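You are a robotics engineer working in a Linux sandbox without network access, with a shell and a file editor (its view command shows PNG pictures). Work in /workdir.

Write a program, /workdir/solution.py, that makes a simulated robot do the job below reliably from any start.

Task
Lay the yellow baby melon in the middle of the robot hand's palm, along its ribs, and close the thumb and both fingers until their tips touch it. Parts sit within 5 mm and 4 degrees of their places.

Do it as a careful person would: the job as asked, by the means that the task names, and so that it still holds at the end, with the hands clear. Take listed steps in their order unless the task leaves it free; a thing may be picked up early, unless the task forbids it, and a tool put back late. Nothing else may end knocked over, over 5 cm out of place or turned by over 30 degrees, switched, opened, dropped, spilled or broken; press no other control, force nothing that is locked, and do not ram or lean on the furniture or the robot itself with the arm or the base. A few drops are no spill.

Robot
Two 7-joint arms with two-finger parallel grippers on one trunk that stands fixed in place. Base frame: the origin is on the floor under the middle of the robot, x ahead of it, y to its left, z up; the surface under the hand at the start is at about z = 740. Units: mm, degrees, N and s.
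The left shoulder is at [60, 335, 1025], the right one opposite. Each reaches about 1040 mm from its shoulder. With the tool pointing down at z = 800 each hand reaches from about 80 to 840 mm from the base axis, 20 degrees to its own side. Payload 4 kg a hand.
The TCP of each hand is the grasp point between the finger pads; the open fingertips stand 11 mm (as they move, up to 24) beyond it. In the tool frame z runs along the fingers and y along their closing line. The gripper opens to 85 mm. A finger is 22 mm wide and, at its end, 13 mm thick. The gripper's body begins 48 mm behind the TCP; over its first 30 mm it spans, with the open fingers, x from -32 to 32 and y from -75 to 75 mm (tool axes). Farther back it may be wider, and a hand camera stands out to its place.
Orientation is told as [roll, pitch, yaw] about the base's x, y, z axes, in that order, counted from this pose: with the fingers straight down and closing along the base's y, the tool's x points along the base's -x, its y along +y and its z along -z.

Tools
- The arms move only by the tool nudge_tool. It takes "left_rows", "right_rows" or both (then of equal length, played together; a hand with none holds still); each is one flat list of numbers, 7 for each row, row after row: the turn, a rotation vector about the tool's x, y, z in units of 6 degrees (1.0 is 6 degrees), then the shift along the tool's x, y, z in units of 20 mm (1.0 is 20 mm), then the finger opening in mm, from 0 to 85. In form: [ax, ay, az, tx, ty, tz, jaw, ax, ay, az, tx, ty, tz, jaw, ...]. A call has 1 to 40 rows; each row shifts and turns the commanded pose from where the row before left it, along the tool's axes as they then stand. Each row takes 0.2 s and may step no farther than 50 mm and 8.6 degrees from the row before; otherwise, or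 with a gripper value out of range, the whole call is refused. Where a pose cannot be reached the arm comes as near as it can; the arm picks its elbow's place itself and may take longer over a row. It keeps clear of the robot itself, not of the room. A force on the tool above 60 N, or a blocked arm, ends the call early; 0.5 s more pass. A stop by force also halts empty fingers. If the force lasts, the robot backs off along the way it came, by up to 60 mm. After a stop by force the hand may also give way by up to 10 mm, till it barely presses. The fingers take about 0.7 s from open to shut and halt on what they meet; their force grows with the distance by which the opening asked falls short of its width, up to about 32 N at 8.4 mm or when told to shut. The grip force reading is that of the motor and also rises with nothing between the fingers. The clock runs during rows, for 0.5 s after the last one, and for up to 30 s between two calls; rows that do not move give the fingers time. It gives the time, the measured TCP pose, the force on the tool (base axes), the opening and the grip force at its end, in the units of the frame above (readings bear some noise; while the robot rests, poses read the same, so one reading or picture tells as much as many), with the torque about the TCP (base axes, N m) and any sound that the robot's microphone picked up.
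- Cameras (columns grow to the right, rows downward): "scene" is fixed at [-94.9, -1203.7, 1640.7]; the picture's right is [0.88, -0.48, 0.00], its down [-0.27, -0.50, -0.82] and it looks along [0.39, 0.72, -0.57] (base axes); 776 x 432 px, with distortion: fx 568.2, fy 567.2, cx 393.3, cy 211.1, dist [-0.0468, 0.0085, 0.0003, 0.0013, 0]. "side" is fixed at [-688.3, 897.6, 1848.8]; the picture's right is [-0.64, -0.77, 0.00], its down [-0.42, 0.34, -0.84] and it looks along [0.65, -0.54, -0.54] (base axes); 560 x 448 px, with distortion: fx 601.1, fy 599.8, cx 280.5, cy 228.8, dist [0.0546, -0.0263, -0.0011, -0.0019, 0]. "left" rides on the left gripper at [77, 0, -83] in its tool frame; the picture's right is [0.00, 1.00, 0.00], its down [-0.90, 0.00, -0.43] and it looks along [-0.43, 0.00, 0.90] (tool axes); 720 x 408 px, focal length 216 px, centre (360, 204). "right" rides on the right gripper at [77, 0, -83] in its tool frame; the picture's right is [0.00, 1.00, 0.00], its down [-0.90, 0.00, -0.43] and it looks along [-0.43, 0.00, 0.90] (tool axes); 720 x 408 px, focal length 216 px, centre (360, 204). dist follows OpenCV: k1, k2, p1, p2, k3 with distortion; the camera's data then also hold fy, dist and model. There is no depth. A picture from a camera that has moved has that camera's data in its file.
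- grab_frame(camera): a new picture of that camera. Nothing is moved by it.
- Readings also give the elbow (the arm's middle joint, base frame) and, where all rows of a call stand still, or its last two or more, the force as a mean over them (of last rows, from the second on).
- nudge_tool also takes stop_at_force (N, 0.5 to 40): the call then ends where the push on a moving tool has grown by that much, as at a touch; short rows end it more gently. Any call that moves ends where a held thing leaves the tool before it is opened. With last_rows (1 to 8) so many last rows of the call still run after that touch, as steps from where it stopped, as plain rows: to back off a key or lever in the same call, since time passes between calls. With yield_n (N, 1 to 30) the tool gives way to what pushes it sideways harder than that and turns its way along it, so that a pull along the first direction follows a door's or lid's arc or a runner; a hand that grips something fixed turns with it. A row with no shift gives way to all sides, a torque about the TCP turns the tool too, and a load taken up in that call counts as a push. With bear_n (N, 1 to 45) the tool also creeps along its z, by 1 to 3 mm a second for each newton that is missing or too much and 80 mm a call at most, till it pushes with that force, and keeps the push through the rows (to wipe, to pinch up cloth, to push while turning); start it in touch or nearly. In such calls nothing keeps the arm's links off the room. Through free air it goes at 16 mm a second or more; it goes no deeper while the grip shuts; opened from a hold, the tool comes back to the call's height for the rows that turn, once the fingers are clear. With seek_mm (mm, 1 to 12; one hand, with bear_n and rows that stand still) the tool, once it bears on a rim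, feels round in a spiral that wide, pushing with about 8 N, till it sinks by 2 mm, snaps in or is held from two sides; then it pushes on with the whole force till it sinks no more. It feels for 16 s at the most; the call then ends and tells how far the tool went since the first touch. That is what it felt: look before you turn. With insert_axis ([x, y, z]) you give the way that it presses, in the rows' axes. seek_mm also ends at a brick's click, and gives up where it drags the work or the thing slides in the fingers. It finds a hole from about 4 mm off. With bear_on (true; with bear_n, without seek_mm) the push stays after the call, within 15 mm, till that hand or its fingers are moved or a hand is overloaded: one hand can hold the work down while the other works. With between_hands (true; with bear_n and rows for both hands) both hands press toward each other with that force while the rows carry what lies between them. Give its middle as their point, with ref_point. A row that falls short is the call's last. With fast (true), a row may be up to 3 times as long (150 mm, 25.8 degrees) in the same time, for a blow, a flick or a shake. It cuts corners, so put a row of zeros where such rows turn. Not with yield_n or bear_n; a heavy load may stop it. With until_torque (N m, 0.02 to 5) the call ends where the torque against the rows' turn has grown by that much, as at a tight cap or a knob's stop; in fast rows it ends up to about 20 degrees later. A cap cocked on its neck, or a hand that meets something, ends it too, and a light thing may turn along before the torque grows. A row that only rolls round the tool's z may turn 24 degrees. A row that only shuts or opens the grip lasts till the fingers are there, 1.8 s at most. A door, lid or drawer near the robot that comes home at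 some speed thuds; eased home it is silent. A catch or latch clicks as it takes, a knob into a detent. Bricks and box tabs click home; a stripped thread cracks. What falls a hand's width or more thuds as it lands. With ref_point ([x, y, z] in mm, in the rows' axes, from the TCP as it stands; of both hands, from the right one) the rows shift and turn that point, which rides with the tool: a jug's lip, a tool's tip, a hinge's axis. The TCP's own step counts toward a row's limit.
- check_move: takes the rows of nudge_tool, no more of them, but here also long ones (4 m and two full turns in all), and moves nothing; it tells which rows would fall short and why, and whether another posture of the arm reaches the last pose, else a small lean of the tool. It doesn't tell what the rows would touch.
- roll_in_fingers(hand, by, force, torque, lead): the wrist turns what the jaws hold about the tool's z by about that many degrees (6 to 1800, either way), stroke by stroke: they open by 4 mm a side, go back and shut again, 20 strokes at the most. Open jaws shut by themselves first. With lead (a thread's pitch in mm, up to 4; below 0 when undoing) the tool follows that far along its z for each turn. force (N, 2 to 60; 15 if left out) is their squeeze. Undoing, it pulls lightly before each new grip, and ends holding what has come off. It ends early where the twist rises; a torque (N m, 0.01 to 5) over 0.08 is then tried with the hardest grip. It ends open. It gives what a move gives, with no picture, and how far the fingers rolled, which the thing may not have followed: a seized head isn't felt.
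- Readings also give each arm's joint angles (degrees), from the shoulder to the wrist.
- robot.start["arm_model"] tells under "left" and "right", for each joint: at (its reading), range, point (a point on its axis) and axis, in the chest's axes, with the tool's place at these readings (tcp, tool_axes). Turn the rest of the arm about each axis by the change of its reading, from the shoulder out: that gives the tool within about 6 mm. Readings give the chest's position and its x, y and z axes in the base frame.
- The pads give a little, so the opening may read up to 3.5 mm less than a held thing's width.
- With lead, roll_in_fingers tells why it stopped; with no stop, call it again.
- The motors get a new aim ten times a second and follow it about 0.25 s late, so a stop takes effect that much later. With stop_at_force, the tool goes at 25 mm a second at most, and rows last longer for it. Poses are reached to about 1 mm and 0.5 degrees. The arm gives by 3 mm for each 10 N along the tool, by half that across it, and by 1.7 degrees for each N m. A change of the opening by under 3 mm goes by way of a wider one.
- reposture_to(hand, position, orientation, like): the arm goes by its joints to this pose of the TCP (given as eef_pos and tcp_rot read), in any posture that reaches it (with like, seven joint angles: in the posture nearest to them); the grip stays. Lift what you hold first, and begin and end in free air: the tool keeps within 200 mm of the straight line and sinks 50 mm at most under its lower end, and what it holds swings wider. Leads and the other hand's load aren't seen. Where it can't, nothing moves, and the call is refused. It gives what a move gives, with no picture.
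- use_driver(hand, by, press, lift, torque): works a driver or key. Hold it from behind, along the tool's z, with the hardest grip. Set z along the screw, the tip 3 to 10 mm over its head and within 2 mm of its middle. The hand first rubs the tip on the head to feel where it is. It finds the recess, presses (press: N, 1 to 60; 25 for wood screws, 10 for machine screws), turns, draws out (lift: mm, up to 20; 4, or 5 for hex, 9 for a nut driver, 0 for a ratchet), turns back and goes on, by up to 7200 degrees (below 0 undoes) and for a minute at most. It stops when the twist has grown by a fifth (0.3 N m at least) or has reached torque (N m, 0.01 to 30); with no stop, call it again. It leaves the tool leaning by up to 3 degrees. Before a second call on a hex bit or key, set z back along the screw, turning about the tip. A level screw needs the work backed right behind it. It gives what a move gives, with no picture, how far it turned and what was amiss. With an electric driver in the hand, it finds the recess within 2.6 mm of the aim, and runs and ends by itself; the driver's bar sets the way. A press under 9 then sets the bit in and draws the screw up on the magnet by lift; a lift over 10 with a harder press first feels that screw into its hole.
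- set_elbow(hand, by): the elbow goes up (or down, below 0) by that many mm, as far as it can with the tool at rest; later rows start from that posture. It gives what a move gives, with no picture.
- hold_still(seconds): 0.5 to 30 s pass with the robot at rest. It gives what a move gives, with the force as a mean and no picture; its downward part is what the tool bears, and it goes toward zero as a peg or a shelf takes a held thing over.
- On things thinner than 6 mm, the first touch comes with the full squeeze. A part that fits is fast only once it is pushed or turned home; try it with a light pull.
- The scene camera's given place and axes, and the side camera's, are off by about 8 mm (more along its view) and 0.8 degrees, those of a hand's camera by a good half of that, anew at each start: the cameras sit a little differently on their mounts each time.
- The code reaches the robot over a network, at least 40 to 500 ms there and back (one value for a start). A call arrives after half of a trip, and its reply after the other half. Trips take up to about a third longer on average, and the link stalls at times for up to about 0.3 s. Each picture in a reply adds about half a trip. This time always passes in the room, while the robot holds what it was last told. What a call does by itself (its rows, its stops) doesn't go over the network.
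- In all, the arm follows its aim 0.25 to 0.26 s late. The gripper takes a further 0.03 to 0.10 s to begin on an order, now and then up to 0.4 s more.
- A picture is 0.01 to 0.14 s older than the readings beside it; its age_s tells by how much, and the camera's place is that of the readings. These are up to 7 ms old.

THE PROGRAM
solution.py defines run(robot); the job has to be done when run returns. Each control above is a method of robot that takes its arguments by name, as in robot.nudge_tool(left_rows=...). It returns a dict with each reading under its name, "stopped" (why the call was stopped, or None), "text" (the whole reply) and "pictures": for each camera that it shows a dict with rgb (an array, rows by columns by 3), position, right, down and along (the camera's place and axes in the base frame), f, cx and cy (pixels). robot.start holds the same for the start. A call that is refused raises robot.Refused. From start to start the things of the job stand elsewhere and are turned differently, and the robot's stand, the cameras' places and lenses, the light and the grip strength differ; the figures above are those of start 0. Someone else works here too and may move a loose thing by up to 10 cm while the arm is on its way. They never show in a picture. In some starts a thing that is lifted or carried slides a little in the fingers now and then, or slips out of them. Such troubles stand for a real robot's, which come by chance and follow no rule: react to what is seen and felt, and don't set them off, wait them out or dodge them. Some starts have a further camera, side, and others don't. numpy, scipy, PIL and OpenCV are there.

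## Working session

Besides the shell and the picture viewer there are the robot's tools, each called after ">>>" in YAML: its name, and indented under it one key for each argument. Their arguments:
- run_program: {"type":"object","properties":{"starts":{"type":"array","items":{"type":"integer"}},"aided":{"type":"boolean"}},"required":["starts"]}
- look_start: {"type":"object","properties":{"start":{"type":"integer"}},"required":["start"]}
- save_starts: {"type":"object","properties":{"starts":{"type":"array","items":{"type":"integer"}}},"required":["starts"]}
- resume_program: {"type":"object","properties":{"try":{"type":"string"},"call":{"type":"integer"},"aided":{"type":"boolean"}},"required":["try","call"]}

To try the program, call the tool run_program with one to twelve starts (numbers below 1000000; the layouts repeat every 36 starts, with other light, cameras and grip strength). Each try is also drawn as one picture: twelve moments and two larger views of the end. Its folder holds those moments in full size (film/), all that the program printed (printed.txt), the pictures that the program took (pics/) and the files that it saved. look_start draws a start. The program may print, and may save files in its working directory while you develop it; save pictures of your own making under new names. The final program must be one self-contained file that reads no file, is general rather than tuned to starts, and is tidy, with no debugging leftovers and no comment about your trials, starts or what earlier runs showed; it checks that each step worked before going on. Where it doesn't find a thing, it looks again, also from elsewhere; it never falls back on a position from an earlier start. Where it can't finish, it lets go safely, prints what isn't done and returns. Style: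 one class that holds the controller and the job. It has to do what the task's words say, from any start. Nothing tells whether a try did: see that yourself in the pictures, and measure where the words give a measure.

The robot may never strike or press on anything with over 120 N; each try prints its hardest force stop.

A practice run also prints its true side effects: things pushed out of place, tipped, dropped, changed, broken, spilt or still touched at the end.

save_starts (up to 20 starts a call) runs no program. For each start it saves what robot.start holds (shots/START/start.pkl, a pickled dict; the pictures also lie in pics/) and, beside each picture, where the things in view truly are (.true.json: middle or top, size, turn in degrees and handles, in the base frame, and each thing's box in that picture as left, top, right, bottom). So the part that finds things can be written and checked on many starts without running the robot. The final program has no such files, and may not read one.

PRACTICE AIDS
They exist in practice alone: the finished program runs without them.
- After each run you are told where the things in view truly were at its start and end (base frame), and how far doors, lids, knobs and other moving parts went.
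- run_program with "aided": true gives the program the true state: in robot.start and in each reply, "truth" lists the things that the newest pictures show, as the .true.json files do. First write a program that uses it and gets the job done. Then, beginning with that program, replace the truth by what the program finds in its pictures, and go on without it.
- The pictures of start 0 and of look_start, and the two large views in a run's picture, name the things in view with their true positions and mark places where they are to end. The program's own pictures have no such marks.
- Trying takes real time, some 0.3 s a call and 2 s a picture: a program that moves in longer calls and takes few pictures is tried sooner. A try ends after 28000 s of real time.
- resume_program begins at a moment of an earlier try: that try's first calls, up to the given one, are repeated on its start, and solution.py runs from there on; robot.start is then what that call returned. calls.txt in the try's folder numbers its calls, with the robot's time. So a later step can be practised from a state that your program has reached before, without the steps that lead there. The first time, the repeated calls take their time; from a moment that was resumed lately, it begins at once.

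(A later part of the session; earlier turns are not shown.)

```bash
cd /workdir; ls; ls runs; cat lib.py; cat per.py
```

```text
ba.py
lib.py
mont.py
per.py
pics
runs
shots
shw.py
solution.py
start0
t1.py
t2.py
tab.py
v
zoom.py
002_start1
004_start0
005_start0
006_start0
006_start1
007_start0
008_start0
009_start13
009_start17
009_start22
009_start3
009_start31
009_start35
009_start4
009_start8
import numpy as np, cv2, pickle, json
from scipy.spatial.transform import Rotation as Rot
R0=np.diag([-1.,1.,-1.])
def rpy(r,p,y): return Rot.from_euler('xyz',[r,p,y],degrees=True).as_matrix()@R0
class Base:
    def __init__(s,robot):
        s.robot=robot; s.last=robot.start; s.n=0
        s.jaw={'left':85.,'right':85.}
        s.cmd={h:s.pose(h) for h in ('left','right')}
    def pose(s,h):
        return np.array(s.last[h+'_eef_pos'],float), rpy(*s.last[h+'_tcp_rot'])
    def rows(s,h,way,step=40.,turn=8.,jaw=None,start=None):
        p,R=start or s.cmd[h]; out=[]
        j=s.jaw[h] if jaw is None else jaw
        for q,Q in way:
            q=np.array(q,float)
            v=Rot.from_matrix(R.T@Q).as_rotvec(degrees=True)
            n=int(max(1,np.ceil(np.linalg.norm(q-p)/step),np.ceil(np.linalg.norm(v)/turn)))
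            d=(q-p)/n; dR=Rot.from_rotvec(v/n,degrees=True).as_matrix()
            for i in range(n):
                out.append([*(v/n/6),*(R.T@d/20),j]); R=R@dR
            p=q
        return out,(p,R)
    def go(s,h,way,step=40.,turn=8.,jaw=None,still=0,**k):
        rows,end=s.rows(h,way,step,turn,jaw)
        if jaw is not None: s.jaw[h]=jaw
        rows+= [[0]*6+[s.jaw[h]]]*still
        while rows:
            part,rows=rows[:40],rows[40:]
            s.last=s.robot.nudge_tool(**{h+'_rows':[float(x) for r in part for x in r]},**k)
            if s.last['stopped']: break
        s.cmd[h]=end if not s.last['stopped'] else s.pose(h)
        p,R=s.pose(h)
        print(h,'t',s.last['time'],'err',np.round(p-end[0],1),np.round(Rot.from_matrix(R@end[1].T).as_rotvec(degrees=True),2),'p',p,'F',s.last[h+'_contact_force'],'T',s.last[h+'_torque'],'open',s.last[h+'_opening'],s.last[h+'_finger_force'],'stop',s.last['stopped'],list(s.last.get('pictures',{})))
        return s.last
    def snap(s,cam,name=None):
        r=s.robot.grab_frame(camera=cam)
        s.n+=1
        pic=dict(r['pictures'][cam]); pic['truth']=r.get('truth')
        pic['read']={k:v for k,v in r.items() if k not in('pictures','truth')}; pic['before']={k:v for k,v in s.last.items() if k not in('pictures','truth')}; pic['cam']=cam
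        pickle.dump(pic,open(f'{name or "p%02d"%s.n}.pkl','wb'))
        return pic
    def truth(s,r=None):
        t=(r or s.last).get('truth')
        if isinstance(t,dict): t=t['things']
        return {x['name']:x for x in t or []}
def push_pose(C,side,x,q,gap=0.):
    # contact on the back of the distal link
    a=np.radians(q); lean=max(0,40-q*40/45.)
    d=np.array([np.cos(a+np.radians(60)),np.sin(a+np.radians(60))]); n=np.array([d[1],-d[0]])
    tip=np.array([46,76])+41*np.array([np.cos(a),np.sin(a)])+38*d
    c=tip-4*d+(12+gap)*n
    l=np.radians(lean); up=np.array([np.sin(l),np.cos(l)]); out=np.array([np.cos(l),-np.sin(l)])
    t=c+24*up+13*out
    return C+[x,side*t[0],t[1]], rpy(-side*lean,0,0)
import numpy as np, cv2
from scipy.optimize import least_squares
from scipy.spatial.transform import Rotation
from scipy.ndimage import map_coordinates

def turn(axis, degrees):
    return Rotation.from_euler(axis, degrees, degrees=True).as_matrix()
def mkview(pic, hand, tcp, R, opening=85.):
    return dict(hand=hand, rgb=pic['rgb'].astype(np.float32), origin=np.array(pic['position'],float),
        axes=np.array([pic['right'],pic['down'],pic['along']],float).T, f=pic['f'], centre=np.array([pic['cx'],pic['cy']])-0.5,
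        tcp=np.array(tcp,float), R=R, opening=opening)
def camera(view, mount):
    return view['origin']+view['axes']@mount[3:], view['axes']@Rotation.from_rotvec(mount[:3],degrees=True).as_matrix()
def project(view, mount, pts):
    o,A=camera(view,mount)
    q=(pts-o)@A
    return view['f']*q[...,:2]/np.maximum(q[...,2:],1.)+view['centre']
def limit_row(view):
    return project(view,np.zeros(6),view['tcp']+view['R']@[12,0,28 if view['opening']<60 else 16])[1]
def sample(img,uv):
    return map_coordinates(img,[uv[...,1],uv[...,0]],order=1,mode='nearest')
def inside(view,uv):
    h,w=view['rgb'].shape[:2]
    return (uv[...,0]>1)&(uv[...,0]<w-2)&(uv[...,1]>1)&(uv[...,1]<limit_row(view))
DIGITS={'thumb':(0.,1),'front finger':(-17.5,-1),'back finger':(17.5,-1)}
def rig_template():
    b=[(x,y,83) for x in (-32,0,32) for y in (-19,0,19)]+[(x,y,9) for x in (-50,50) for y in (-64,64)]
    d=[(x,y,0) for x in (-78,78) for y in (-60,0,60)]+[(x,y,0) for x in(-50,50) for y in (-95,95)]
    for x,s in DIGITS.values():
        b+=[(x,s*71,86),(x,s*105,112),(x,s*105,112)]
        d+=[(x,s*48,86),(x,s*90,93),(x,s*130,110)]
    d+=[(-23,105,110),(23,105,110),(-41,-105,110),(41,-105,110)]
    return np.array(b+d,float), np.r_[np.ones(len(b)),-np.ones(len(d))]
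def search(views,mounts,template,xs,ys,yaws,z,blur):
    pts,sign=template
    grid=np.stack(np.meshgrid(xs,ys,[z],indexing='ij'),-1).reshape(-1,1,3)
    imgs=[]
    for v in views:
        g=v['rgb'][...,2]
        dark=np.median(g[:int(limit_row(v)),g.shape[1]//4:-g.shape[1]//4])
        imgs.append(cv2.GaussianBlur(np.clip(np.log((g+5)/(dark+5))/0.35-1.2,-1,1),(0,0),blur))
    w=sign/np.where(sign>0,(sign>0).sum(),(sign<0).sum())/2
    best=(-1,None)
    for yaw in yaws:
        P=grid+pts@turn('z',yaw).T
        sc=0
        for v,img in zip(views,imgs):
            uv=project(v,mounts[v['hand']],P)
            ok=inside(v,uv); ij=np.rint(uv*ok[...,None]).astype(int)
            sc=sc+(img[ij[...,1],ij[...,0]]*ok)@w/len(views)
        k=sc.argmax()
        if sc[k]>best[0]: best=(sc[k],np.r_[grid[k,0],yaw])
    return best

def rig_edges():
    out=[]
    for hx,hy,z in ((41.5,27.,83.),(60.,74.,9.)):
        for s in (-1,1):
            out+=[(s*hx,y,z,s,0,0) for y in np.linspace(-hy+4,hy-4,16)]
            out+=[(x,s*hy,z,0,s,0) for x in np.linspace(-hx+4,hx-4,16)]
    out=np.array(out); return out[:,:3],out[:,3:]
def digit_joints(name,angle):
    x,s=DIGITS[name]; a=np.radians(angle)
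    pivot=np.array([x,s*46.,76.])
    knuckle=pivot+41*np.array([0,s*np.cos(a),np.sin(a)])
    tip=knuckle+38*np.array([0,s*np.cos(a+np.pi/3),np.sin(a+np.pi/3)])
    return pivot,knuckle,tip
def box_distance(p,lo,hi):
    d=np.maximum(np.array(lo)-p,p-np.array(hi))
    return np.linalg.norm(np.maximum(d,0),axis=-1)+np.minimum(d.max(-1),0)
def rod_distance(p,a,b,r):
    t=np.clip((p-a)@(b-a)/((b-a)@(b-a)),0,1)
    return np.linalg.norm(p-a-t[...,None]*(b-a),axis=-1)-r
def rig_distance(p,angles=None):
    d=[box_distance(p,(-60,-74,0),(60,74,9)),box_distance(p,(-44,-31,55),(44,31,83)),box_distance(p,(-38,-38,0),(38,38,55))]
    for n,(x,s) in DIGITS.items():
        a,b,c=digit_joints(n,0)
        d+=[box_distance(p,(x-14,s*46-14,64),(x+14,s*46+14,87)),rod_distance(p,a,b,14),rod_distance(p,b,c,13)]
    return np.min(d,0)
def to_world(rig,p): return rig[:3]+p@turn('z',rig[3]).T
def to_rig(rig,p): return (p-rig[:3])@turn('z',rig[3])
def find_edges(view,mount,rig,reach):
    P,N=rig_edges()
    o=to_rig(rig,camera(view,mount)[0])
    ray=o-P; ray/=np.linalg.norm(ray,axis=1)[:,None]
    steps=np.arange(10,160,5.)
    seen=rig_distance(P[:,None]+ray[:,None]*steps[:,None]).min(1)>2
    uv=project(view,mount,to_world(rig,P))
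    T=project(view,mount,to_world(rig,P+np.cross(N,[0,0,1])))-uv
    n=T[:,::-1]*[1,-1]; n/=np.linalg.norm(n,axis=1)[:,None]
    n*=np.sign(np.sum(n*(project(view,mount,to_world(rig,P+N))-uv),1))[:,None]
    t=np.arange(-reach-1,reach+1.01,.25)
    g=cv2.GaussianBlur(view['rgb'].min(2),(0,0),0.7)
    prof=sample(g,uv[:,None]+t[:,None]*n[:,None])
    fall=prof[:,:-8]-prof[:,8:]; t=t[4:-4]
    k=fall.argmax(1); i=np.arange(len(k))
    ok=seen&inside(view,uv)&(k>0)&(k<len(t)-1)&(fall[i,k]>0.2*prof[i,k])&(fall[i,k]>6)
    kk=np.clip(k,1,len(t)-2)
    a,b,c=fall[i,kk-1],fall[i,kk],fall[i,kk+1]
    sub=0.25*0.5*(a-c)/np.minimum(a-2*b+c,-1e-6)
    hit=uv+(t[k]+sub)[:,None]*n
    return P[ok],hit[ok],n[ok],(seen&inside(view,uv)).sum()
def fit_rig(views,mount,rig,verbose=False):
    x=np.r_[rig,mount,0,0]
    for reach,scale in ((5,1.5),(3,.7),(2,.3),(2,.3)):
        E=[find_edges(v,x[4:10],x[:4],reach) for v in views]
        def res(x):
            return np.concatenate([np.sum((project(v,x[4:10],to_world(x[:4],P))-h)*n,1)+np.where(P[:,2]>50,x[10],x[11]) for v,(P,h,n,_) in zip(views,E)]+[x[4:7]/.5,x[7:10]/4,[(x[2]-740)/10],x[10:]/.5])
        s=least_squares(res,x,loss='soft_l1',f_scale=scale); x=s.x
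    r=s.fun[:-9]
    if verbose: return x,E,r
    return x,(np.abs(r)<0.7).sum()/sum(e[3] for e in E),np.sqrt(np.median(r**2))
```

```bash
cd /workdir; cat solution.py | sed -n '1,200p' | tail -80; cat t1.py t2.py shw.py mont.py tab.py; python tab.py
```

```text
from scipy.spatial.transform import Rotation as Rot
R0=np.diag([-1.,1.,-1.])
def rpy(r,p,y): return Rot.from_euler('xyz',[r,p,y],degrees=True).as_matrix()@R0
class Base:
    def __init__(s,robot):
        s.robot=robot; s.last=robot.start; s.n=0
        s.jaw={'left':85.,'right':85.}
        s.cmd={h:s.pose(h) for h in ('left','right')}
    def pose(s,h):
        return np.array(s.last[h+'_eef_pos'],float), rpy(*s.last[h+'_tcp_rot'])
    def rows(s,h,way,step=40.,turn=8.,jaw=None,start=None):
        p,R=start or s.cmd[h]; out=[]
        j=s.jaw[h] if jaw is None else jaw
        for q,Q in way:
            q=np.array(q,float)
            v=Rot.from_matrix(R.T@Q).as_rotvec(degrees=True)
            n=int(max(1,np.ceil(np.linalg.norm(q-p)/step),np.ceil(np.linalg.norm(v)/turn)))
            d=(q-p)/n; dR=Rot.from_rotvec(v/n,degrees=True).as_matrix()
            for i in range(n):
                out.append([*(v/n/6),*(R.T@d/20),j]); R=R@dR
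            p=q
        return out,(p,R)
    def go(s,h,way,step=40.,turn=8.,jaw=None,still=0,**k):
        rows,end=s.rows(h,way,step,turn,jaw)
        if jaw is not None: s.jaw[h]=jaw
        rows+= [[0]*6+[s.jaw[h]]]*still
        while rows:
            part,rows=rows[:40],rows[40:]
            s.last=s.robot.nudge_tool(**{h+'_rows':[float(x) for r in part for x in r]},**k)
            if s.last['stopped']: break
        s.cmd[h]=end if not s.last['stopped'] else s.pose(h)
        p,R=s.pose(h)
        print(h,'t',s.last['time'],'err',np.round(p-end[0],1),np.round(Rot.from_matrix(R@end[1].T).as_rotvec(degrees=True),2),'p',p,'F',s.last[h+'_contact_force'],'T',s.last[h+'_torque'],'open',s.last[h+'_opening'],s.last[h+'_finger_force'],'stop',s.last['stopped'],list(s.last.get('pictures',{})))
        return s.last
    def snap(s,cam,name=None):
        r=s.robot.grab_frame(camera=cam)
        s.n+=1
        pic=dict(r['pictures'][cam]); pic['truth']=r.get('truth')
        pic['read']={k:v for k,v in r.items() if k not in('pictures','truth')}; pic['before']={k:v for k,v in s.last.items() if k not in('pictures','truth')}; pic['cam']=cam
        pickle.dump(pic,open(f'{name or "p%02d"%s.n}.pkl','wb'))
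        return pic
    def truth(s,r=None):
        t=(r or s.last).get('truth')
        if isinstance(t,dict): t=t['things']
        return {x['name']:x for x in t or []}
def push_pose(C,side,x,q,gap=0.):
    # contact on the back of the distal link
    a=np.radians(q); lean=max(0,40-q*40/45.)
    d=np.array([np.cos(a+np.radians(60)),np.sin(a+np.radians(60))]); n=np.array([d[1],-d[0]])
    tip=np.array([46,76])+41*np.array([np.cos(a),np.sin(a)])+38*d
    c=tip-4*d+(12+gap)*n
    l=np.radians(lean); up=np.array([np.sin(l),np.cos(l)]); out=np.array([np.cos(l),-np.sin(l)])
    t=c+24*up+13*out
    return C+[x,side*t[0],t[1]], rpy(-side*lean,0,0)
def run(robot):
    b=Base(robot)
    T=b.truth(); C=np.array(T['robot thumb']['pivot'])-[0,46,76]
    h='left'
    b.go('right',[((400,-420,1050),rpy(0,0,0))])
    def view(c,pitch,yaw,dist,tilt):
        Z=Rot.from_euler('z',yaw,degrees=True).as_matrix()
        o=c+Z@np.array([-np.sin(np.radians(tilt)),0,np.cos(np.radians(tilt))])*dist
        R=rpy(0,pitch,yaw)
        return o-R@np.array([77,0,-83.]),R
    for pitch,yaw,dist,tilt in [(0,0,270,0),(-15,-45,240,30),(10,0,230,5),(-10,50,240,25)]:
        p,R=view(C+[0,0,83],pitch,yaw,dist,tilt)
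        r=b.go(h,[(p,R)],still=1); print(r['left_elbow'],r['left_joint angles']); b.snap(h)
    b.go(h,[((400,120,1050),rpy(0,10,0))],still=1); r=b.snap(h)
    m={t['name']:t for t in r['truth']}['baby melon']
    yaw=(m['yaw']+60)%180-60
    M=np.array(m['centre'])
    for pitch,dy,dist,tilt in [(0,0,260,0),(0,0,235,20),(-10,40 if yaw<30 else -40,250,30)]:
        r=b.go(h,[view(M,pitch,yaw+dy,dist,tilt)],still=1);print(r['left_elbow'],r['left_joint angles']); b.snap(h)
    rows,_=b.rows(h,[(M+[0,0,150],rpy(0,0,yaw)),(M,rpy(0,0,yaw)),(M+[900,0,150],rpy(0,0,yaw))],step=1000,turn=1000)
    r=robot.check_move(left_rows=[float(x) for r in rows for x in r]); print(r)
    if C[0]==370 and C[1]==-120:
        b.go(h,[((430,60,1020),rpy(0,0,0))])
        b.go('right',[((430,-90,1030),rpy(70,0,0))],still=1); b.snap('right')
        b.go(h,[((430,60,1020),rpy(0,0,90))]); b.snap('right')
        b.go(h,[((430,60,1020),rpy(0,0,90))],jaw=0,still=2); b.snap('right')
import pickle,json,glob,time
from per import *
from lib import rpy
def truth(s):
    th={}
    for f in glob.glob(f'shots/{s}/pics/*.true.json'):
        for t in json.load(open(f))['things']: th[t['name']]=t
    return th
def startviews(s):
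    d=pickle.load(open(f'shots/{s}/start.pkl','rb'))
    return [mkview(d['pictures'][h],h,d[h+'_eef_pos'],rpy(*d[h+'_tcp_rot'])) for h in ('left','right')]
M={'left':np.zeros(6),'right':np.zeros(6)}
if __name__=='__main__':
  for s in range(36):
    V=startviews(s); C=np.array(truth(s)['robot thumb']['pivot'])-[0,46,76]
    t=time.time()
    sc,p=search(V,M,rig_template(),np.arange(203,750,10.),np.arange(-453,450,10.),np.arange(-177,180,10.),740,2)
    print(s,round(sc,2),p-np.r_[C,0],round(time.time()-t,1))
import pickle,glob,time
from per import *
from lib import rpy
from zoom import zoom
from mont import mont
np.set_printoptions(suppress=True,precision=2,linewidth=200)
def load(f,h):
    p=pickle.load(open(f,'rb')); r=p['read']
    v=mkview(p,h,r[h+'_eef_pos'],rpy(*r[h+'_tcp_rot']),r[h+'_opening']); v['truth']={t['name']:t for t in p['truth'] or []}
    return v
if __name__=='__main__':
    V=[load(f,'right') for f in sorted(glob.glob('runs/004_start0/p*.pkl'))]
    for v in V: print(v['R'].T@(v['origin']-v['tcp']), Rotation.from_matrix(v['R'].T@v['axes']).as_rotvec(degrees=True))
    for idx in (range(10),[1,5,8],[1,3,5,8],[0,1,2,3]):
        t=time.time(); print(list(idx),*fit_rig([V[i] for i in idx],np.zeros(6),np.array([372,-118,740,1.])),time.time()-t)
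    x,E,r=fit_rig(V,np.zeros(6),np.array([372,-118,740,1.]),True)
    ims=[];o=0
    for v,(P,h,n,_) in zip(V,E):
        rr=r[o:o+len(P)];o+=len(P)
        im=zoom(v['rgb'].astype(np.uint8),270,70,450,260,3,False)
        for q,e in zip(h,rr): cv2.circle(im,tuple(int(a) for a in (q-[270,70]+.5)*3),2,(0,255,0) if abs(e)<.4 else (0,0,255) if e>0 else (255,0,0),-1)
        ims.append(im)
    cv2.imwrite('v/a.png',mont(ims,4))
import cv2,pickle,glob,sys
from mont import mont
fs=sorted(glob.glob(glob.glob('runs/%03d_*'%int(sys.argv[1]))[0]+'/p*.pkl'))
if len(sys.argv)>2: fs=[fs[int(i)-1] for i in sys.argv[2].split(',')]
ims=[]
for f in fs:
    i=pickle.load(open(f,'rb'))['rgb'][:,:,::-1].copy(); cv2.putText(i,f.split('/')[-1],(5,15),0,0.5,(0,255,0),1); ims.append(i)
cv2.imwrite('v/a.png',mont(ims,2 if len(ims)<=8 else 3))
import cv2,numpy as np,pickle,sys
def mont(ims,cols):
    h=max(i.shape[0] for i in ims); w=max(i.shape[1] for i in ims)
    rows=(len(ims)+cols-1)//cols
    M=np.zeros((rows*h,cols*w,3),np.uint8)
    for k,i in enumerate(ims):
        M[(k//cols)*h:(k//cols)*h+i.shape[0],(k%cols)*w:(k%cols)*w+i.shape[1]]=i
    return M
if __name__=='__main__':
    for cam in ('left','right','scene'):
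        ims=[]
        for s in range(36):
            d=pickle.load(open(f'shots/{s}/start.pkl','rb'))
            i=cv2.resize(d['pictures'][cam]['rgb'][:,:,::-1],(360,204),interpolation=cv2.INTER_AREA).copy()
            cv2.putText(i,str(s),(5,20),0,0.7,(0,255,0),2)
            ims.append(i)
        cv2.imwrite(f'v/m_{cam}.png',mont(ims,5))
    d=pickle.load(open(f'shots/1/start.pkl','rb'))
    cv2.imwrite('v/leaf.png',cv2.resize(d['pictures']['scene']['rgb'][100:430,400:700,::-1],None,fx=4,fy=4,interpolation=cv2.INTER_CUBIC))
import json,glob,pickle
for s in range(36):
    th={}
    for f in glob.glob(f'shots/{s}/pics/*.true.json'):
        for t in json.load(open(f))['things']: th[t['name']]=t
    d=pickle.load(open(f'shots/{s}/start.pkl','rb'))
    m=th.get('baby melon',{}); t=th.get('robot thumb',{}); f=th.get('robot front finger',{}); b=th.get('robot back finger',{}); r=th.get('melon rest',{}); l=th.get('leaflet',{})
    print(s,'M',m.get('centre'),m.get('size'),m.get('yaw'),m.get('tilt'),'T',t.get('pivot'),t.get('axis'),t.get('now'),'F',f.get('pivot'),f.get('now'),'B',b.get('pivot'),b.get('now'),'R',r.get('centre'),r.get('yaw'),'L',l.get('centre'),l.get('yaw'), [k for k in th if k not in('baby melon','robot thumb','robot front finger','robot back finger','melon rest','leaflet')],list(d['pictures']))
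    print('    ',d['left_eef_pos'],d['left_tcp_rot'],d['right_eef_pos'],d['right_tcp_rot'],d['chest position'])
0 M [455.0, 258.0, 767.0] [79.0, 54.0, 54.0] -44.0 1 T [370.0, -74.0, 816.0] [1.0, 0.0, 0.0] -0.0 F [352.0, -166.0, 816.0] -0.0 B [387.0, -166.0, 816.0] -0.0 R [340.0, 130.0, 744.0] -90.0 L None None [] ['scene', 'right', 'left', 'side']
     [409.0, 209.6, 1103.2] [0.0, 0.0, 0.0] [444.3, -118.0, 1096.4] [0.0, 0.0, -0.1] [-0.1, 0.0, 1024.8]
1 M [485.0, 103.0, 767.0] [79.0, 54.0, 54.0] -32.0 1 T [370.0, -24.0, 816.0] [1.0, 0.0, 0.0] -0.0 F [352.0, -116.0, 816.0] -0.0 B [387.0, -116.0, 816.0] -0.0 R [340.0, 180.0, 744.0] -90.0 L [723.0, -355.0, 873.0] -89.0 [] ['scene', 'right', 'left', 'side']
     [425.2, 175.7, 1112.7] [0.0, 0.0, 0.0] [507.6, -193.9, 1035.3] [0.0, 0.0, 0.0] [0.2, 0.0, 1024.9]
2 M [251.0, 56.0, 767.0] [79.0, 54.0, 54.0] -112.0 1 T [370.0, -74.0, 816.0] [1.0, 0.0, 0.0] -0.0 F [352.0, -166.0, 816.0] -0.0 B [387.0, -166.0, 816.0] -0.0 R [340.0, 130.0, 744.0] -90.0 L [701.0, -376.0, 873.0] -100.0 [] ['scene', 'right', 'left', 'side']
     [436.5, 144.6, 1066.2] [0.0, 0.0, 0.0] [459.8, -289.8, 1061.3] [0.0, 0.0, -0.1] [-0.0, -0.1, 1024.7]
3 M [439.0, 185.0, 767.0] [79.0, 54.0, 54.0] 69.0 1 T [370.0, -74.0, 816.0] [1.0, 0.0, 0.0] -0.0 F [352.0, -166.0, 816.0] -0.0 B [387.0, -166.0, 816.0] -0.0 R [340.0, 130.0, 744.0] -90.0 L [650.0, -273.0, 873.0] -70.0 [] ['scene', 'right', 'left', 'side']
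     [419.1, 189.3, 1082.3] [-0.1, -0.1, 0.0] [440.8, -131.6, 1113.5] [0.0, 0.0, -0.1] [0.0, 0.1, 1025.0]
4 M [246.0, 12.0, 767.0] [79.0, 54.0, 54.0] 83.0 1 T [370.0, -124.0, 816.0] [1.0, 0.0, 0.0] -0.0 F [352.0, -216.0, 816.0] -0.0 B [387.0, -216.0, 816.0] -0.0 R [340.0, 80.0, 744.0] -90.0 L [681.0, -428.0, 873.0] -103.0 [] ['scene', 'right', 'left', 'side']
     [374.9, 31.3, 1045.4] [0.0, 0.0, -0.1] [420.7, -344.6, 1123.8] [0.0, -0.1, -0.1] [0.1, 0.0, 1024.8]
5 M [274.0, 30.0, 767.0] [79.0, 54.0, 54.0] -131.0 36 T [370.0, -124.0, 816.0] [1.0, 0.0, 0.0] -0.0 F [352.0, -216.0, 816.0] -0.0 B [387.0, -216.0, 816.0] -0.0 R [340.0, 80.0, 744.0] -90.0 L [712.0, -428.0, 873.0] -107.0 [] ['scene', 'right', 'left', 'side']
     [450.0, 94.3, 1077.5] [0.0, 0.0, 0.0] [422.5, -342.4, 1098.7] [0.0, -0.1, -0.1] [0.2, -0.1, 1024.8]
6 M [390.0, -74.0, 767.0] [79.0, 54.0, 54.0] 74.0 1 T [470.0, -174.0, 816.0] [1.0, 0.0, 0.0] -0.0 F [452.0, -266.0, 816.0] -0.0 B [487.0, -266.0, 816.0] -0.0 R [440.0, 30.0, 744.0] -90.0 L [726.0, -384.0, 873.0] -75.0 [] ['scene', 'right', 'left', 'side']
     [376.1, -6.9, 1020.5] [0.0, 0.0, 0.0] [453.6, -452.9, 1087.1] [0.0, -0.1, 0.0] [0.1, -0.0, 1024.7]
7 M [251.0, 206.0, 767.0] [79.0, 54.0, 54.0] 78.0 1 T [370.0, -24.0, 816.0] [1.0, 0.0, 0.0] -0.0 F [352.0, -116.0, 816.0] -0.0 B [387.0, -116.0, 816.0] -0.0 R [340.0, 180.0, 744.0] -90.0 L [647.0, -315.0, 873.0] -88.0 [] ['scene', 'right', 'left', 'side']
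     [455.8, 295.8, 1057.8] [0.0, 0.0, 0.0] [443.1, -122.7, 1049.5] [0.0, 0.0, 0.0] [-0.2, 0.1, 1024.7]
8 M [369.0, -43.0, 767.0] [79.0, 54.0, 54.0] 118.0 1 T [470.0, -174.0, 816.0] [1.0, 0.0, 0.0] -0.0 F [452.0, -266.0, 816.0] -0.0 B [487.0, -266.0, 816.0] -0.0 R [440.0, 30.0, 744.0] -90.0 L [788.0, -522.0, 873.0] -90.0 [] ['scene', 'right', 'left', 'side']
     [542.4, 30.8, 1096.0] [-0.1, 0.1, 0.1] [441.7, -458.0, 1079.4] [0.0, -0.1, 0.0] [0.1, 0.1, 1024.7]
9 M [556.0, 148.0, 767.0] [79.0, 54.0, 54.0] 44.0 1 T [470.0, -24.0, 816.0] [1.0, 0.0, 0.0] -0.0 F [452.0, -116.0, 816.0] -0.0 B [487.0, -116.0, 816.0] -0.0 R [440.0, 180.0, 744.0] -90.0 L None None [] ['scene', 'right', 'left', 'side']
     [401.4, 224.1, 1115.8] [0.0, 0.0, -0.1] [448.4, -103.0, 1049.1] [0.0, 0.0, 0.0] [-0.0, 0.1, 1024.7]
10 M [584.0, 88.0, 767.0] [79.0, 54.0, 54.0] -9.0 1 T [470.0, -24.0, 816.0] [1.0, 0.0, 0.0] -0.0 F [452.0, -116.0, 816.0] -0.0 B [487.0, -116.0, 816.0] -0.0 R [440.0, 180.0, 744.0] -90.0 L [776.0, -337.0, 873.0] -97.0 [] ['scene', 'right', 'left', 'side']
     [421.3, 184.2, 1068.4] [0.0, 0.0, 0.0] [484.5, -246.0, 1036.8] [0.0, 0.0, 0.0] [0.0, 0.0, 1024.9]
11 M [514.0, 126.0, 767.0] [79.0, 54.0, 54.0] 65.0 1 T [420.0, -24.0, 816.0] [1.0, 0.0, 0.0] -0.0 F [402.0, -116.0, 816.0] -0.0 B [437.0, -116.0, 816.0] -0.0 R [390.0, 180.0, 744.0] -90.0 L None None [] ['scene', 'right', 'left', 'side']
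     [425.7, 173.4, 1091.6] [0.0, 0.0, 0.0] [437.9, -140.5, 1086.9] [0.0, 0.0, -0.1] [-0.0, -0.1, 1024.8]
12 M [489.0, 31.0, 767.0] [79.0, 54.0, 54.0] -162.0 1 T [370.0, -74.0, 816.0] [1.0, 0.0, 0.0] -0.0 F [353.0, -166.0, 816.0] -0.0 B [388.0, -166.0, 816.0] -0.0 R [340.0, 130.0, 744.0] -90.0 L [598.0, -474.0, 873.0] -93.0 [] ['scene', 'right', 'left', 'side']
     [433.5, 153.6, 1114.0] [0.0, 0.0, 0.0] [417.9, -191.9, 1070.2] [0.1, -0.1, 0.0] [0.3, 0.2, 1024.7]
13 M [381.0, -76.0, 767.0] [79.0, 54.0, 54.0] -179.0 1 T [370.0, -174.0, 816.0] [1.0, 0.0, 0.0] -0.0 F [353.0, -266.0, 816.0] -0.0 B [388.0, -266.0, 816.0] -0.0 R [340.0, 30.0, 744.0] -90.0 L [636.0, -401.0, 873.0] -94.0 [] ['scene', 'right', 'left', 'side']
     [540.4, 54.9, 1118.6] [0.0, 0.0, 0.0] [427.1, -431.6, 1119.5] [0.0, 0.0, 0.0] [0.1, -0.1, 1024.9]
14 M [447.0, 114.0, 767.0] [79.0, 54.0, 54.0] 165.0 1 T [370.0, -74.0, 816.0] [1.0, 0.0, 0.0] -0.0 F [352.0, -166.0, 816.0] -0.0 B [387.0, -166.0, 816.0] -0.0 R [340.0, 130.0, 744.0] -90.0 L [740.0, -370.0, 873.0] -94.0 [] ['scene', 'right', 'left', 'side']
     [424.2, 177.5, 1099.0] [0.0, 0.0, 0.0] [493.7, -227.5, 1048.1] [0.0, -0.1, -0.1] [0.2, 0.1, 1024.9]
15 M [306.0, 176.0, 767.0] [79.0, 54.0, 54.0] -17.0 1 T [420.0, -74.0, 816.0] [1.0, 0.0, 0.0] -0.0 F [403.0, -166.0, 816.0] -0.0 B [438.0, -166.0, 816.0] -0.0 R [390.0, 130.0, 744.0] -90.0 L None None [] ['scene', 'right', 'left', 'side']
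     [459.8, 290.4, 1084.3] [0.0, -0.1, 0.1] [422.3, -182.1, 1111.4] [0.1, -0.1, 0.0] [-0.0, -0.1, 1024.8]
16 M [455.0, 34.0, 767.0] [79.0, 54.0, 54.0] -65.0 1 T [370.0, -124.0, 816.0] [1.0, 0.0, 0.0] -0.0 F [352.0, -216.0, 816.0] -0.0 B [387.0, -216.0, 816.0] -0.0 R [340.0, 80.0, 744.0] -90.0 L [603.0, -345.0, 873.0] -81.0 [] ['scene', 'right', 'left', 'side']
     [451.7, 85.3, 1060.2] [0.0, 0.0, 0.0] [456.5, -294.9, 1082.5] [0.0, -0.1, -0.1] [-0.0, 0.1, 1024.7]
17 M [487.0, 218.0, 767.0] [79.0, 54.0, 54.0] -29.0 69 T [420.0, -74.0, 816.0] [1.0, 0.0, 0.0] -0.0 F [402.0, -166.0, 816.0] -0.0 B [437.0, -166.0, 816.0] -0.0 R [361.0, 122.0, 744.0] -63.0 L [633.0, -382.0, 873.0] -97.0 [] ['scene', 'right', 'left', 'side']
     [425.6, 174.1, 1102.2] [0.0, 0.0, 0.0] [500.7, -211.9, 1054.4] [0.0, -0.1, -0.1] [-0.1, 0.1, 1024.8]
18 M [336.0, 135.0, 767.0] [79.0, 54.0, 54.0] -95.0 1 T [420.0, 26.0, 816.0] [1.0, 0.0, 0.0] -0.0 F [403.0, -66.0, 816.0] -0.0 B [438.0, -66.0, 816.0] -0.0 R [390.0, 230.0, 744.0] -90.0 L [749.0, -283.0, 873.0] -108.0 [] ['scene', 'right', 'left', 'side']
     [453.4, 299.6, 1101.7] [0.0, 0.0, 0.0] [440.3, -132.1, 1063.6] [0.0, 0.0, 0.0] [-0.0, -0.1, 1024.7]
19 M [332.0, 118.0, 767.0] [79.0, 54.0, 54.0] -2.0 1 T [370.0, 26.0, 816.0] [1.0, 0.0, 0.0] -0.0 F [352.0, -66.0, 816.0] -0.0 B [387.0, -66.0, 816.0] -0.0 R [340.0, 230.0, 744.0] -90.0 L [617.0, -357.0, 873.0] -93.0 [] ['scene', 'right', 'left', 'side']
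     [475.9, 262.4, 1016.9] [0.0, 0.0, 0.0] [518.2, -163.7, 1041.2] [0.0, 0.0, 0.0] [0.0, -0.0, 1025.0]
20 M [554.0, 270.0, 767.0] [79.0, 54.0, 54.0] 1.0 1 T [470.0, -24.0, 816.0] [1.0, 0.0, 0.0] -0.0 F [452.0, -116.0, 816.0] -0.0 B [487.0, -116.0, 816.0] -0.0 R [440.0, 180.0, 744.0] -90.0 L None None [] ['scene', 'right', 'left', 'side']
     [475.8, 262.4, 1057.2] [0.0, 0.0, 0.0] [446.1, -112.0, 1064.7] [0.0, 0.0, -0.1] [-0.0, 0.1, 1024.9]
21 M [274.0, 214.0, 767.0] [79.0, 54.0, 54.0] -122.0 1 T [370.0, -24.0, 816.0] [1.0, 0.0, 0.0] -0.0 F [352.0, -116.0, 816.0] -0.0 B [387.0, -116.0, 816.0] -0.0 R [340.0, 180.0, 744.0] -90.0 L [639.0, -389.0, 873.0] -96.0 [] ['scene', 'right', 'left', 'side']
     [423.7, 341.0, 1117.6] [0.0, -0.1, 0.0] [443.9, -119.0, 1090.4] [0.0, 0.0, 0.0] [-0.1, -0.0, 1025.0]
22 M [480.0, 174.0, 767.0] [79.0, 54.0, 54.0] 52.0 1 T [420.0, -124.0, 816.0] [1.0, 0.0, 0.0] -0.0 F [402.0, -216.0, 816.0] -0.0 B [437.0, -216.0, 816.0] -0.0 R [390.0, 80.0, 744.0] -90.0 L [639.0, -422.0, 873.0] -69.0 [] ['scene', 'right', 'left', 'side']
     [505.5, 199.4, 1044.3] [0.0, 0.0, 0.0] [494.4, -225.5, 1043.9] [0.0, -0.1, -0.1] [-0.0, 0.1, 1024.8]
23 M [408.0, 260.0, 767.0] [79.0, 54.0, 54.0] 140.0 1 T [420.0, -74.0, 816.0] [1.0, 0.0, 0.0] -0.0 F [402.0, -166.0, 816.0] -0.0 B [437.0, -166.0, 816.0] -0.0 R [390.0, 130.0, 744.0] -90.0 L None None [] ['scene', 'right', 'left', 'side']
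     [474.4, 265.4, 1037.7] [0.0, 0.0, 0.0] [451.6, -86.1, 1032.3] [0.0, 0.0, 0.0] [-0.0, 0.0, 1024.7]
24 M [468.0, 21.0, 766.0] [79.0, 54.0, 54.0] 84.0 136 T [370.0, -74.0, 816.0] [1.0, 0.0, 0.0] -0.0 F [352.0, -166.0, 816.0] -0.0 B [387.0, -166.0, 816.0] -0.0 R [316.0, 45.0, 744.0] -87.0 L [607.0, -377.0, 873.0] -83.0 [] ['scene', 'right', 'left', 'side']
     [433.5, 152.9, 1105.4] [0.0, 0.0, 0.0] [453.6, -299.5, 1103.8] [0.0, -0.1, -0.1] [-0.1, 0.1, 1024.9]
25 M [335.0, 67.0, 767.0] [79.0, 54.0, 54.0] -68.0 1 T [420.0, -74.0, 816.0] [1.0, 0.0, 0.0] -0.0 F [402.0, -166.0, 816.0] -0.0 B [437.0, -166.0, 816.0] -0.0 R [390.0, 130.0, 744.0] -90.0 L [715.0, -301.0, 873.0] -93.0 [] ['scene', 'right', 'left', 'side']
     [506.0, 197.6, 1049.2] [0.0, 0.0, 0.0] [501.1, -210.2, 1017.5] [0.0, 0.0, 0.0] [-0.1, -0.0, 1024.7]
26 M [330.0, 124.0, 767.0] [79.0, 54.0, 54.0] -14.0 7 T [420.0, -124.0, 816.0] [1.0, 0.0, 0.0] -0.0 F [402.0, -216.0, 816.0] -0.0 B [437.0, -216.0, 816.0] -0.0 R [390.0, 80.0, 744.0] -90.0 L [725.0, -326.0, 873.0] -84.0 [] ['scene', 'right', 'left', 'side']
     [434.1, 151.2, 1065.0] [0.0, 0.0, 0.0] [398.4, -229.6, 1120.5] [0.0, -0.1, 0.0] [0.0, 0.1, 1024.8]
27 M [259.0, 143.0, 767.0] [79.0, 54.0, 54.0] -97.0 1 T [370.0, -74.0, 816.0] [1.0, 0.0, 0.0] -0.0 F [352.0, -166.0, 816.0] -0.0 B [387.0, -166.0, 816.0] -0.0 R [340.0, 130.0, 744.0] -90.0 L None None [] ['scene', 'right', 'left', 'side']
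     [495.5, 223.1, 1056.8] [0.0, 0.0, -0.1] [437.2, -143.0, 1112.1] [0.0, 0.0, 0.0] [0.1, -0.1, 1024.8]
28 M [300.0, 162.0, 767.0] [79.0, 54.0, 54.0] -97.0 1 T [420.0, -124.0, 816.0] [1.0, 0.0, 0.0] -0.0 F [403.0, -216.0, 816.0] -0.0 B [438.0, -216.0, 816.0] -0.0 R [390.0, 80.0, 744.0] -90.0 L [623.0, -364.0, 873.0] -79.0 [] ['scene', 'right', 'left', 'side']
     [430.7, 160.9, 1098.7] [0.0, 0.0, 0.0] [418.7, -190.4, 1085.5] [0.1, -0.1, 0.0] [-0.0, -0.0, 1024.6]
29 M [566.0, 19.0, 767.0] [79.0, 54.0, 54.0] -27.0 1 T [470.0, -124.0, 816.0] [1.0, 0.0, 0.0] -0.0 F [452.0, -216.0, 816.0] -0.0 B [487.0, -216.0, 816.0] -0.0 R [440.0, 80.0, 744.0] -90.0 L [724.0, -320.0, 873.0] -110.0 [] ['scene', 'right', 'left', 'side']
     [436.0, 146.3, 1086.4] [0.0, 0.0, 0.0] [437.6, -321.9, 1116.7] [0.0, 0.0, -0.1] [-0.0, 0.0, 1024.7]
30 M [356.0, 114.0, 767.0] [79.0, 54.0, 54.0] -110.0 1 T [420.0, 26.0, 816.0] [1.0, 0.0, 0.0] -0.0 F [402.0, -66.0, 816.0] -0.0 B [437.0, -66.0, 816.0] -0.0 R [390.0, 230.0, 744.0] -90.0 L [703.0, -161.0, 873.0] -72.0 [] ['scene', 'right', 'left', 'side']
     [410.4, 207.5, 1101.3] [0.0, 0.0, 0.0] [526.8, -133.1, 1018.7] [0.0, 0.0, 0.0] [0.1, 0.1, 1024.8]
31 M [486.0, 306.0, 767.0] [79.0, 54.0, 54.0] 66.0 1 T [420.0, 26.0, 816.0] [1.0, 0.0, 0.0] -0.0 F [403.0, -66.0, 816.0] -0.0 B [438.0, -66.0, 816.0] -0.0 R [390.0, 230.0, 744.0] -90.0 L None None [] ['scene', 'right', 'left', 'side']
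     [442.2, 444.7, 1086.9] [0.0, 0.0, 0.0] [376.0, -11.7, 1122.4] [0.0, 0.0, 0.0] [0.0, 0.0, 1024.9]
32 M [427.0, 160.0, 766.0] [79.0, 54.0, 54.0] 148.0 136 T [420.0, -24.0, 816.0] [1.0, 0.0, 0.0] -0.0 F [402.0, -116.0, 816.0] -0.0 B [437.0, -116.0, 816.0] -0.0 R [325.0, 82.0, 744.0] -88.0 L [626.0, -223.0, 873.0] -96.0 [] ['scene', 'right', 'left', 'side']
     [434.2, 151.2, 1068.2] [0.0, 0.0, 0.0] [414.1, -199.6, 1083.6] [0.0, 0.0, 0.0] [0.1, -0.1, 1024.7]
33 M [501.0, 95.0, 767.0] [79.0, 54.0, 54.0] -56.0 1 T [370.0, -124.0, 816.0] [1.0, 0.0, 0.0] -0.0 F [352.0, -216.0, 816.0] -0.0 B [387.0, -216.0, 816.0] -0.0 R [340.0, 80.0, 744.0] -90.0 L [620.0, -469.0, 873.0] -103.0 [] ['scene', 'right', 'left', 'side']
     [507.0, 195.9, 1033.2] [0.0, 0.0, 0.0] [472.2, -268.6, 1036.0] [0.0, 0.0, 0.0] [0.0, 0.1, 1024.7]
34 M [629.0, 39.0, 767.0] [79.0, 54.0, 54.0] -128.0 1 T [470.0, -74.0, 816.0] [1.0, 0.0, 0.0] -0.0 F [452.0, -166.0, 816.0] -0.0 B [487.0, -166.0, 816.0] -0.0 R [440.0, 130.0, 744.0] -90.0 L [726.0, -297.0, 873.0] -72.0 [] ['scene', 'right', 'left', 'side']
     [431.3, 159.3, 1123.6] [0.0, 0.0, 0.0] [426.5, -172.0, 1117.8] [0.1, -0.1, -0.1] [-0.0, 0.0, 1024.8]
35 M [672.0, 35.0, 766.0] [79.0, 54.0, 54.0] 49.0 159 T [470.0, -74.0, 816.0] [1.0, 0.0, 0.0] -0.0 F [452.0, -166.0, 816.0] -0.0 B [487.0, -166.0, 816.0] -0.0 R [567.0, 82.0, 744.0] -78.0 L None None [] ['scene', 'right', 'left', 'side']
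     [435.1, 148.1, 1123.6] [0.0, 0.0, 0.0] [431.6, -158.9, 1100.8] [0.1, -0.1, -0.1] [0.1, -0.1, 1024.8]
```

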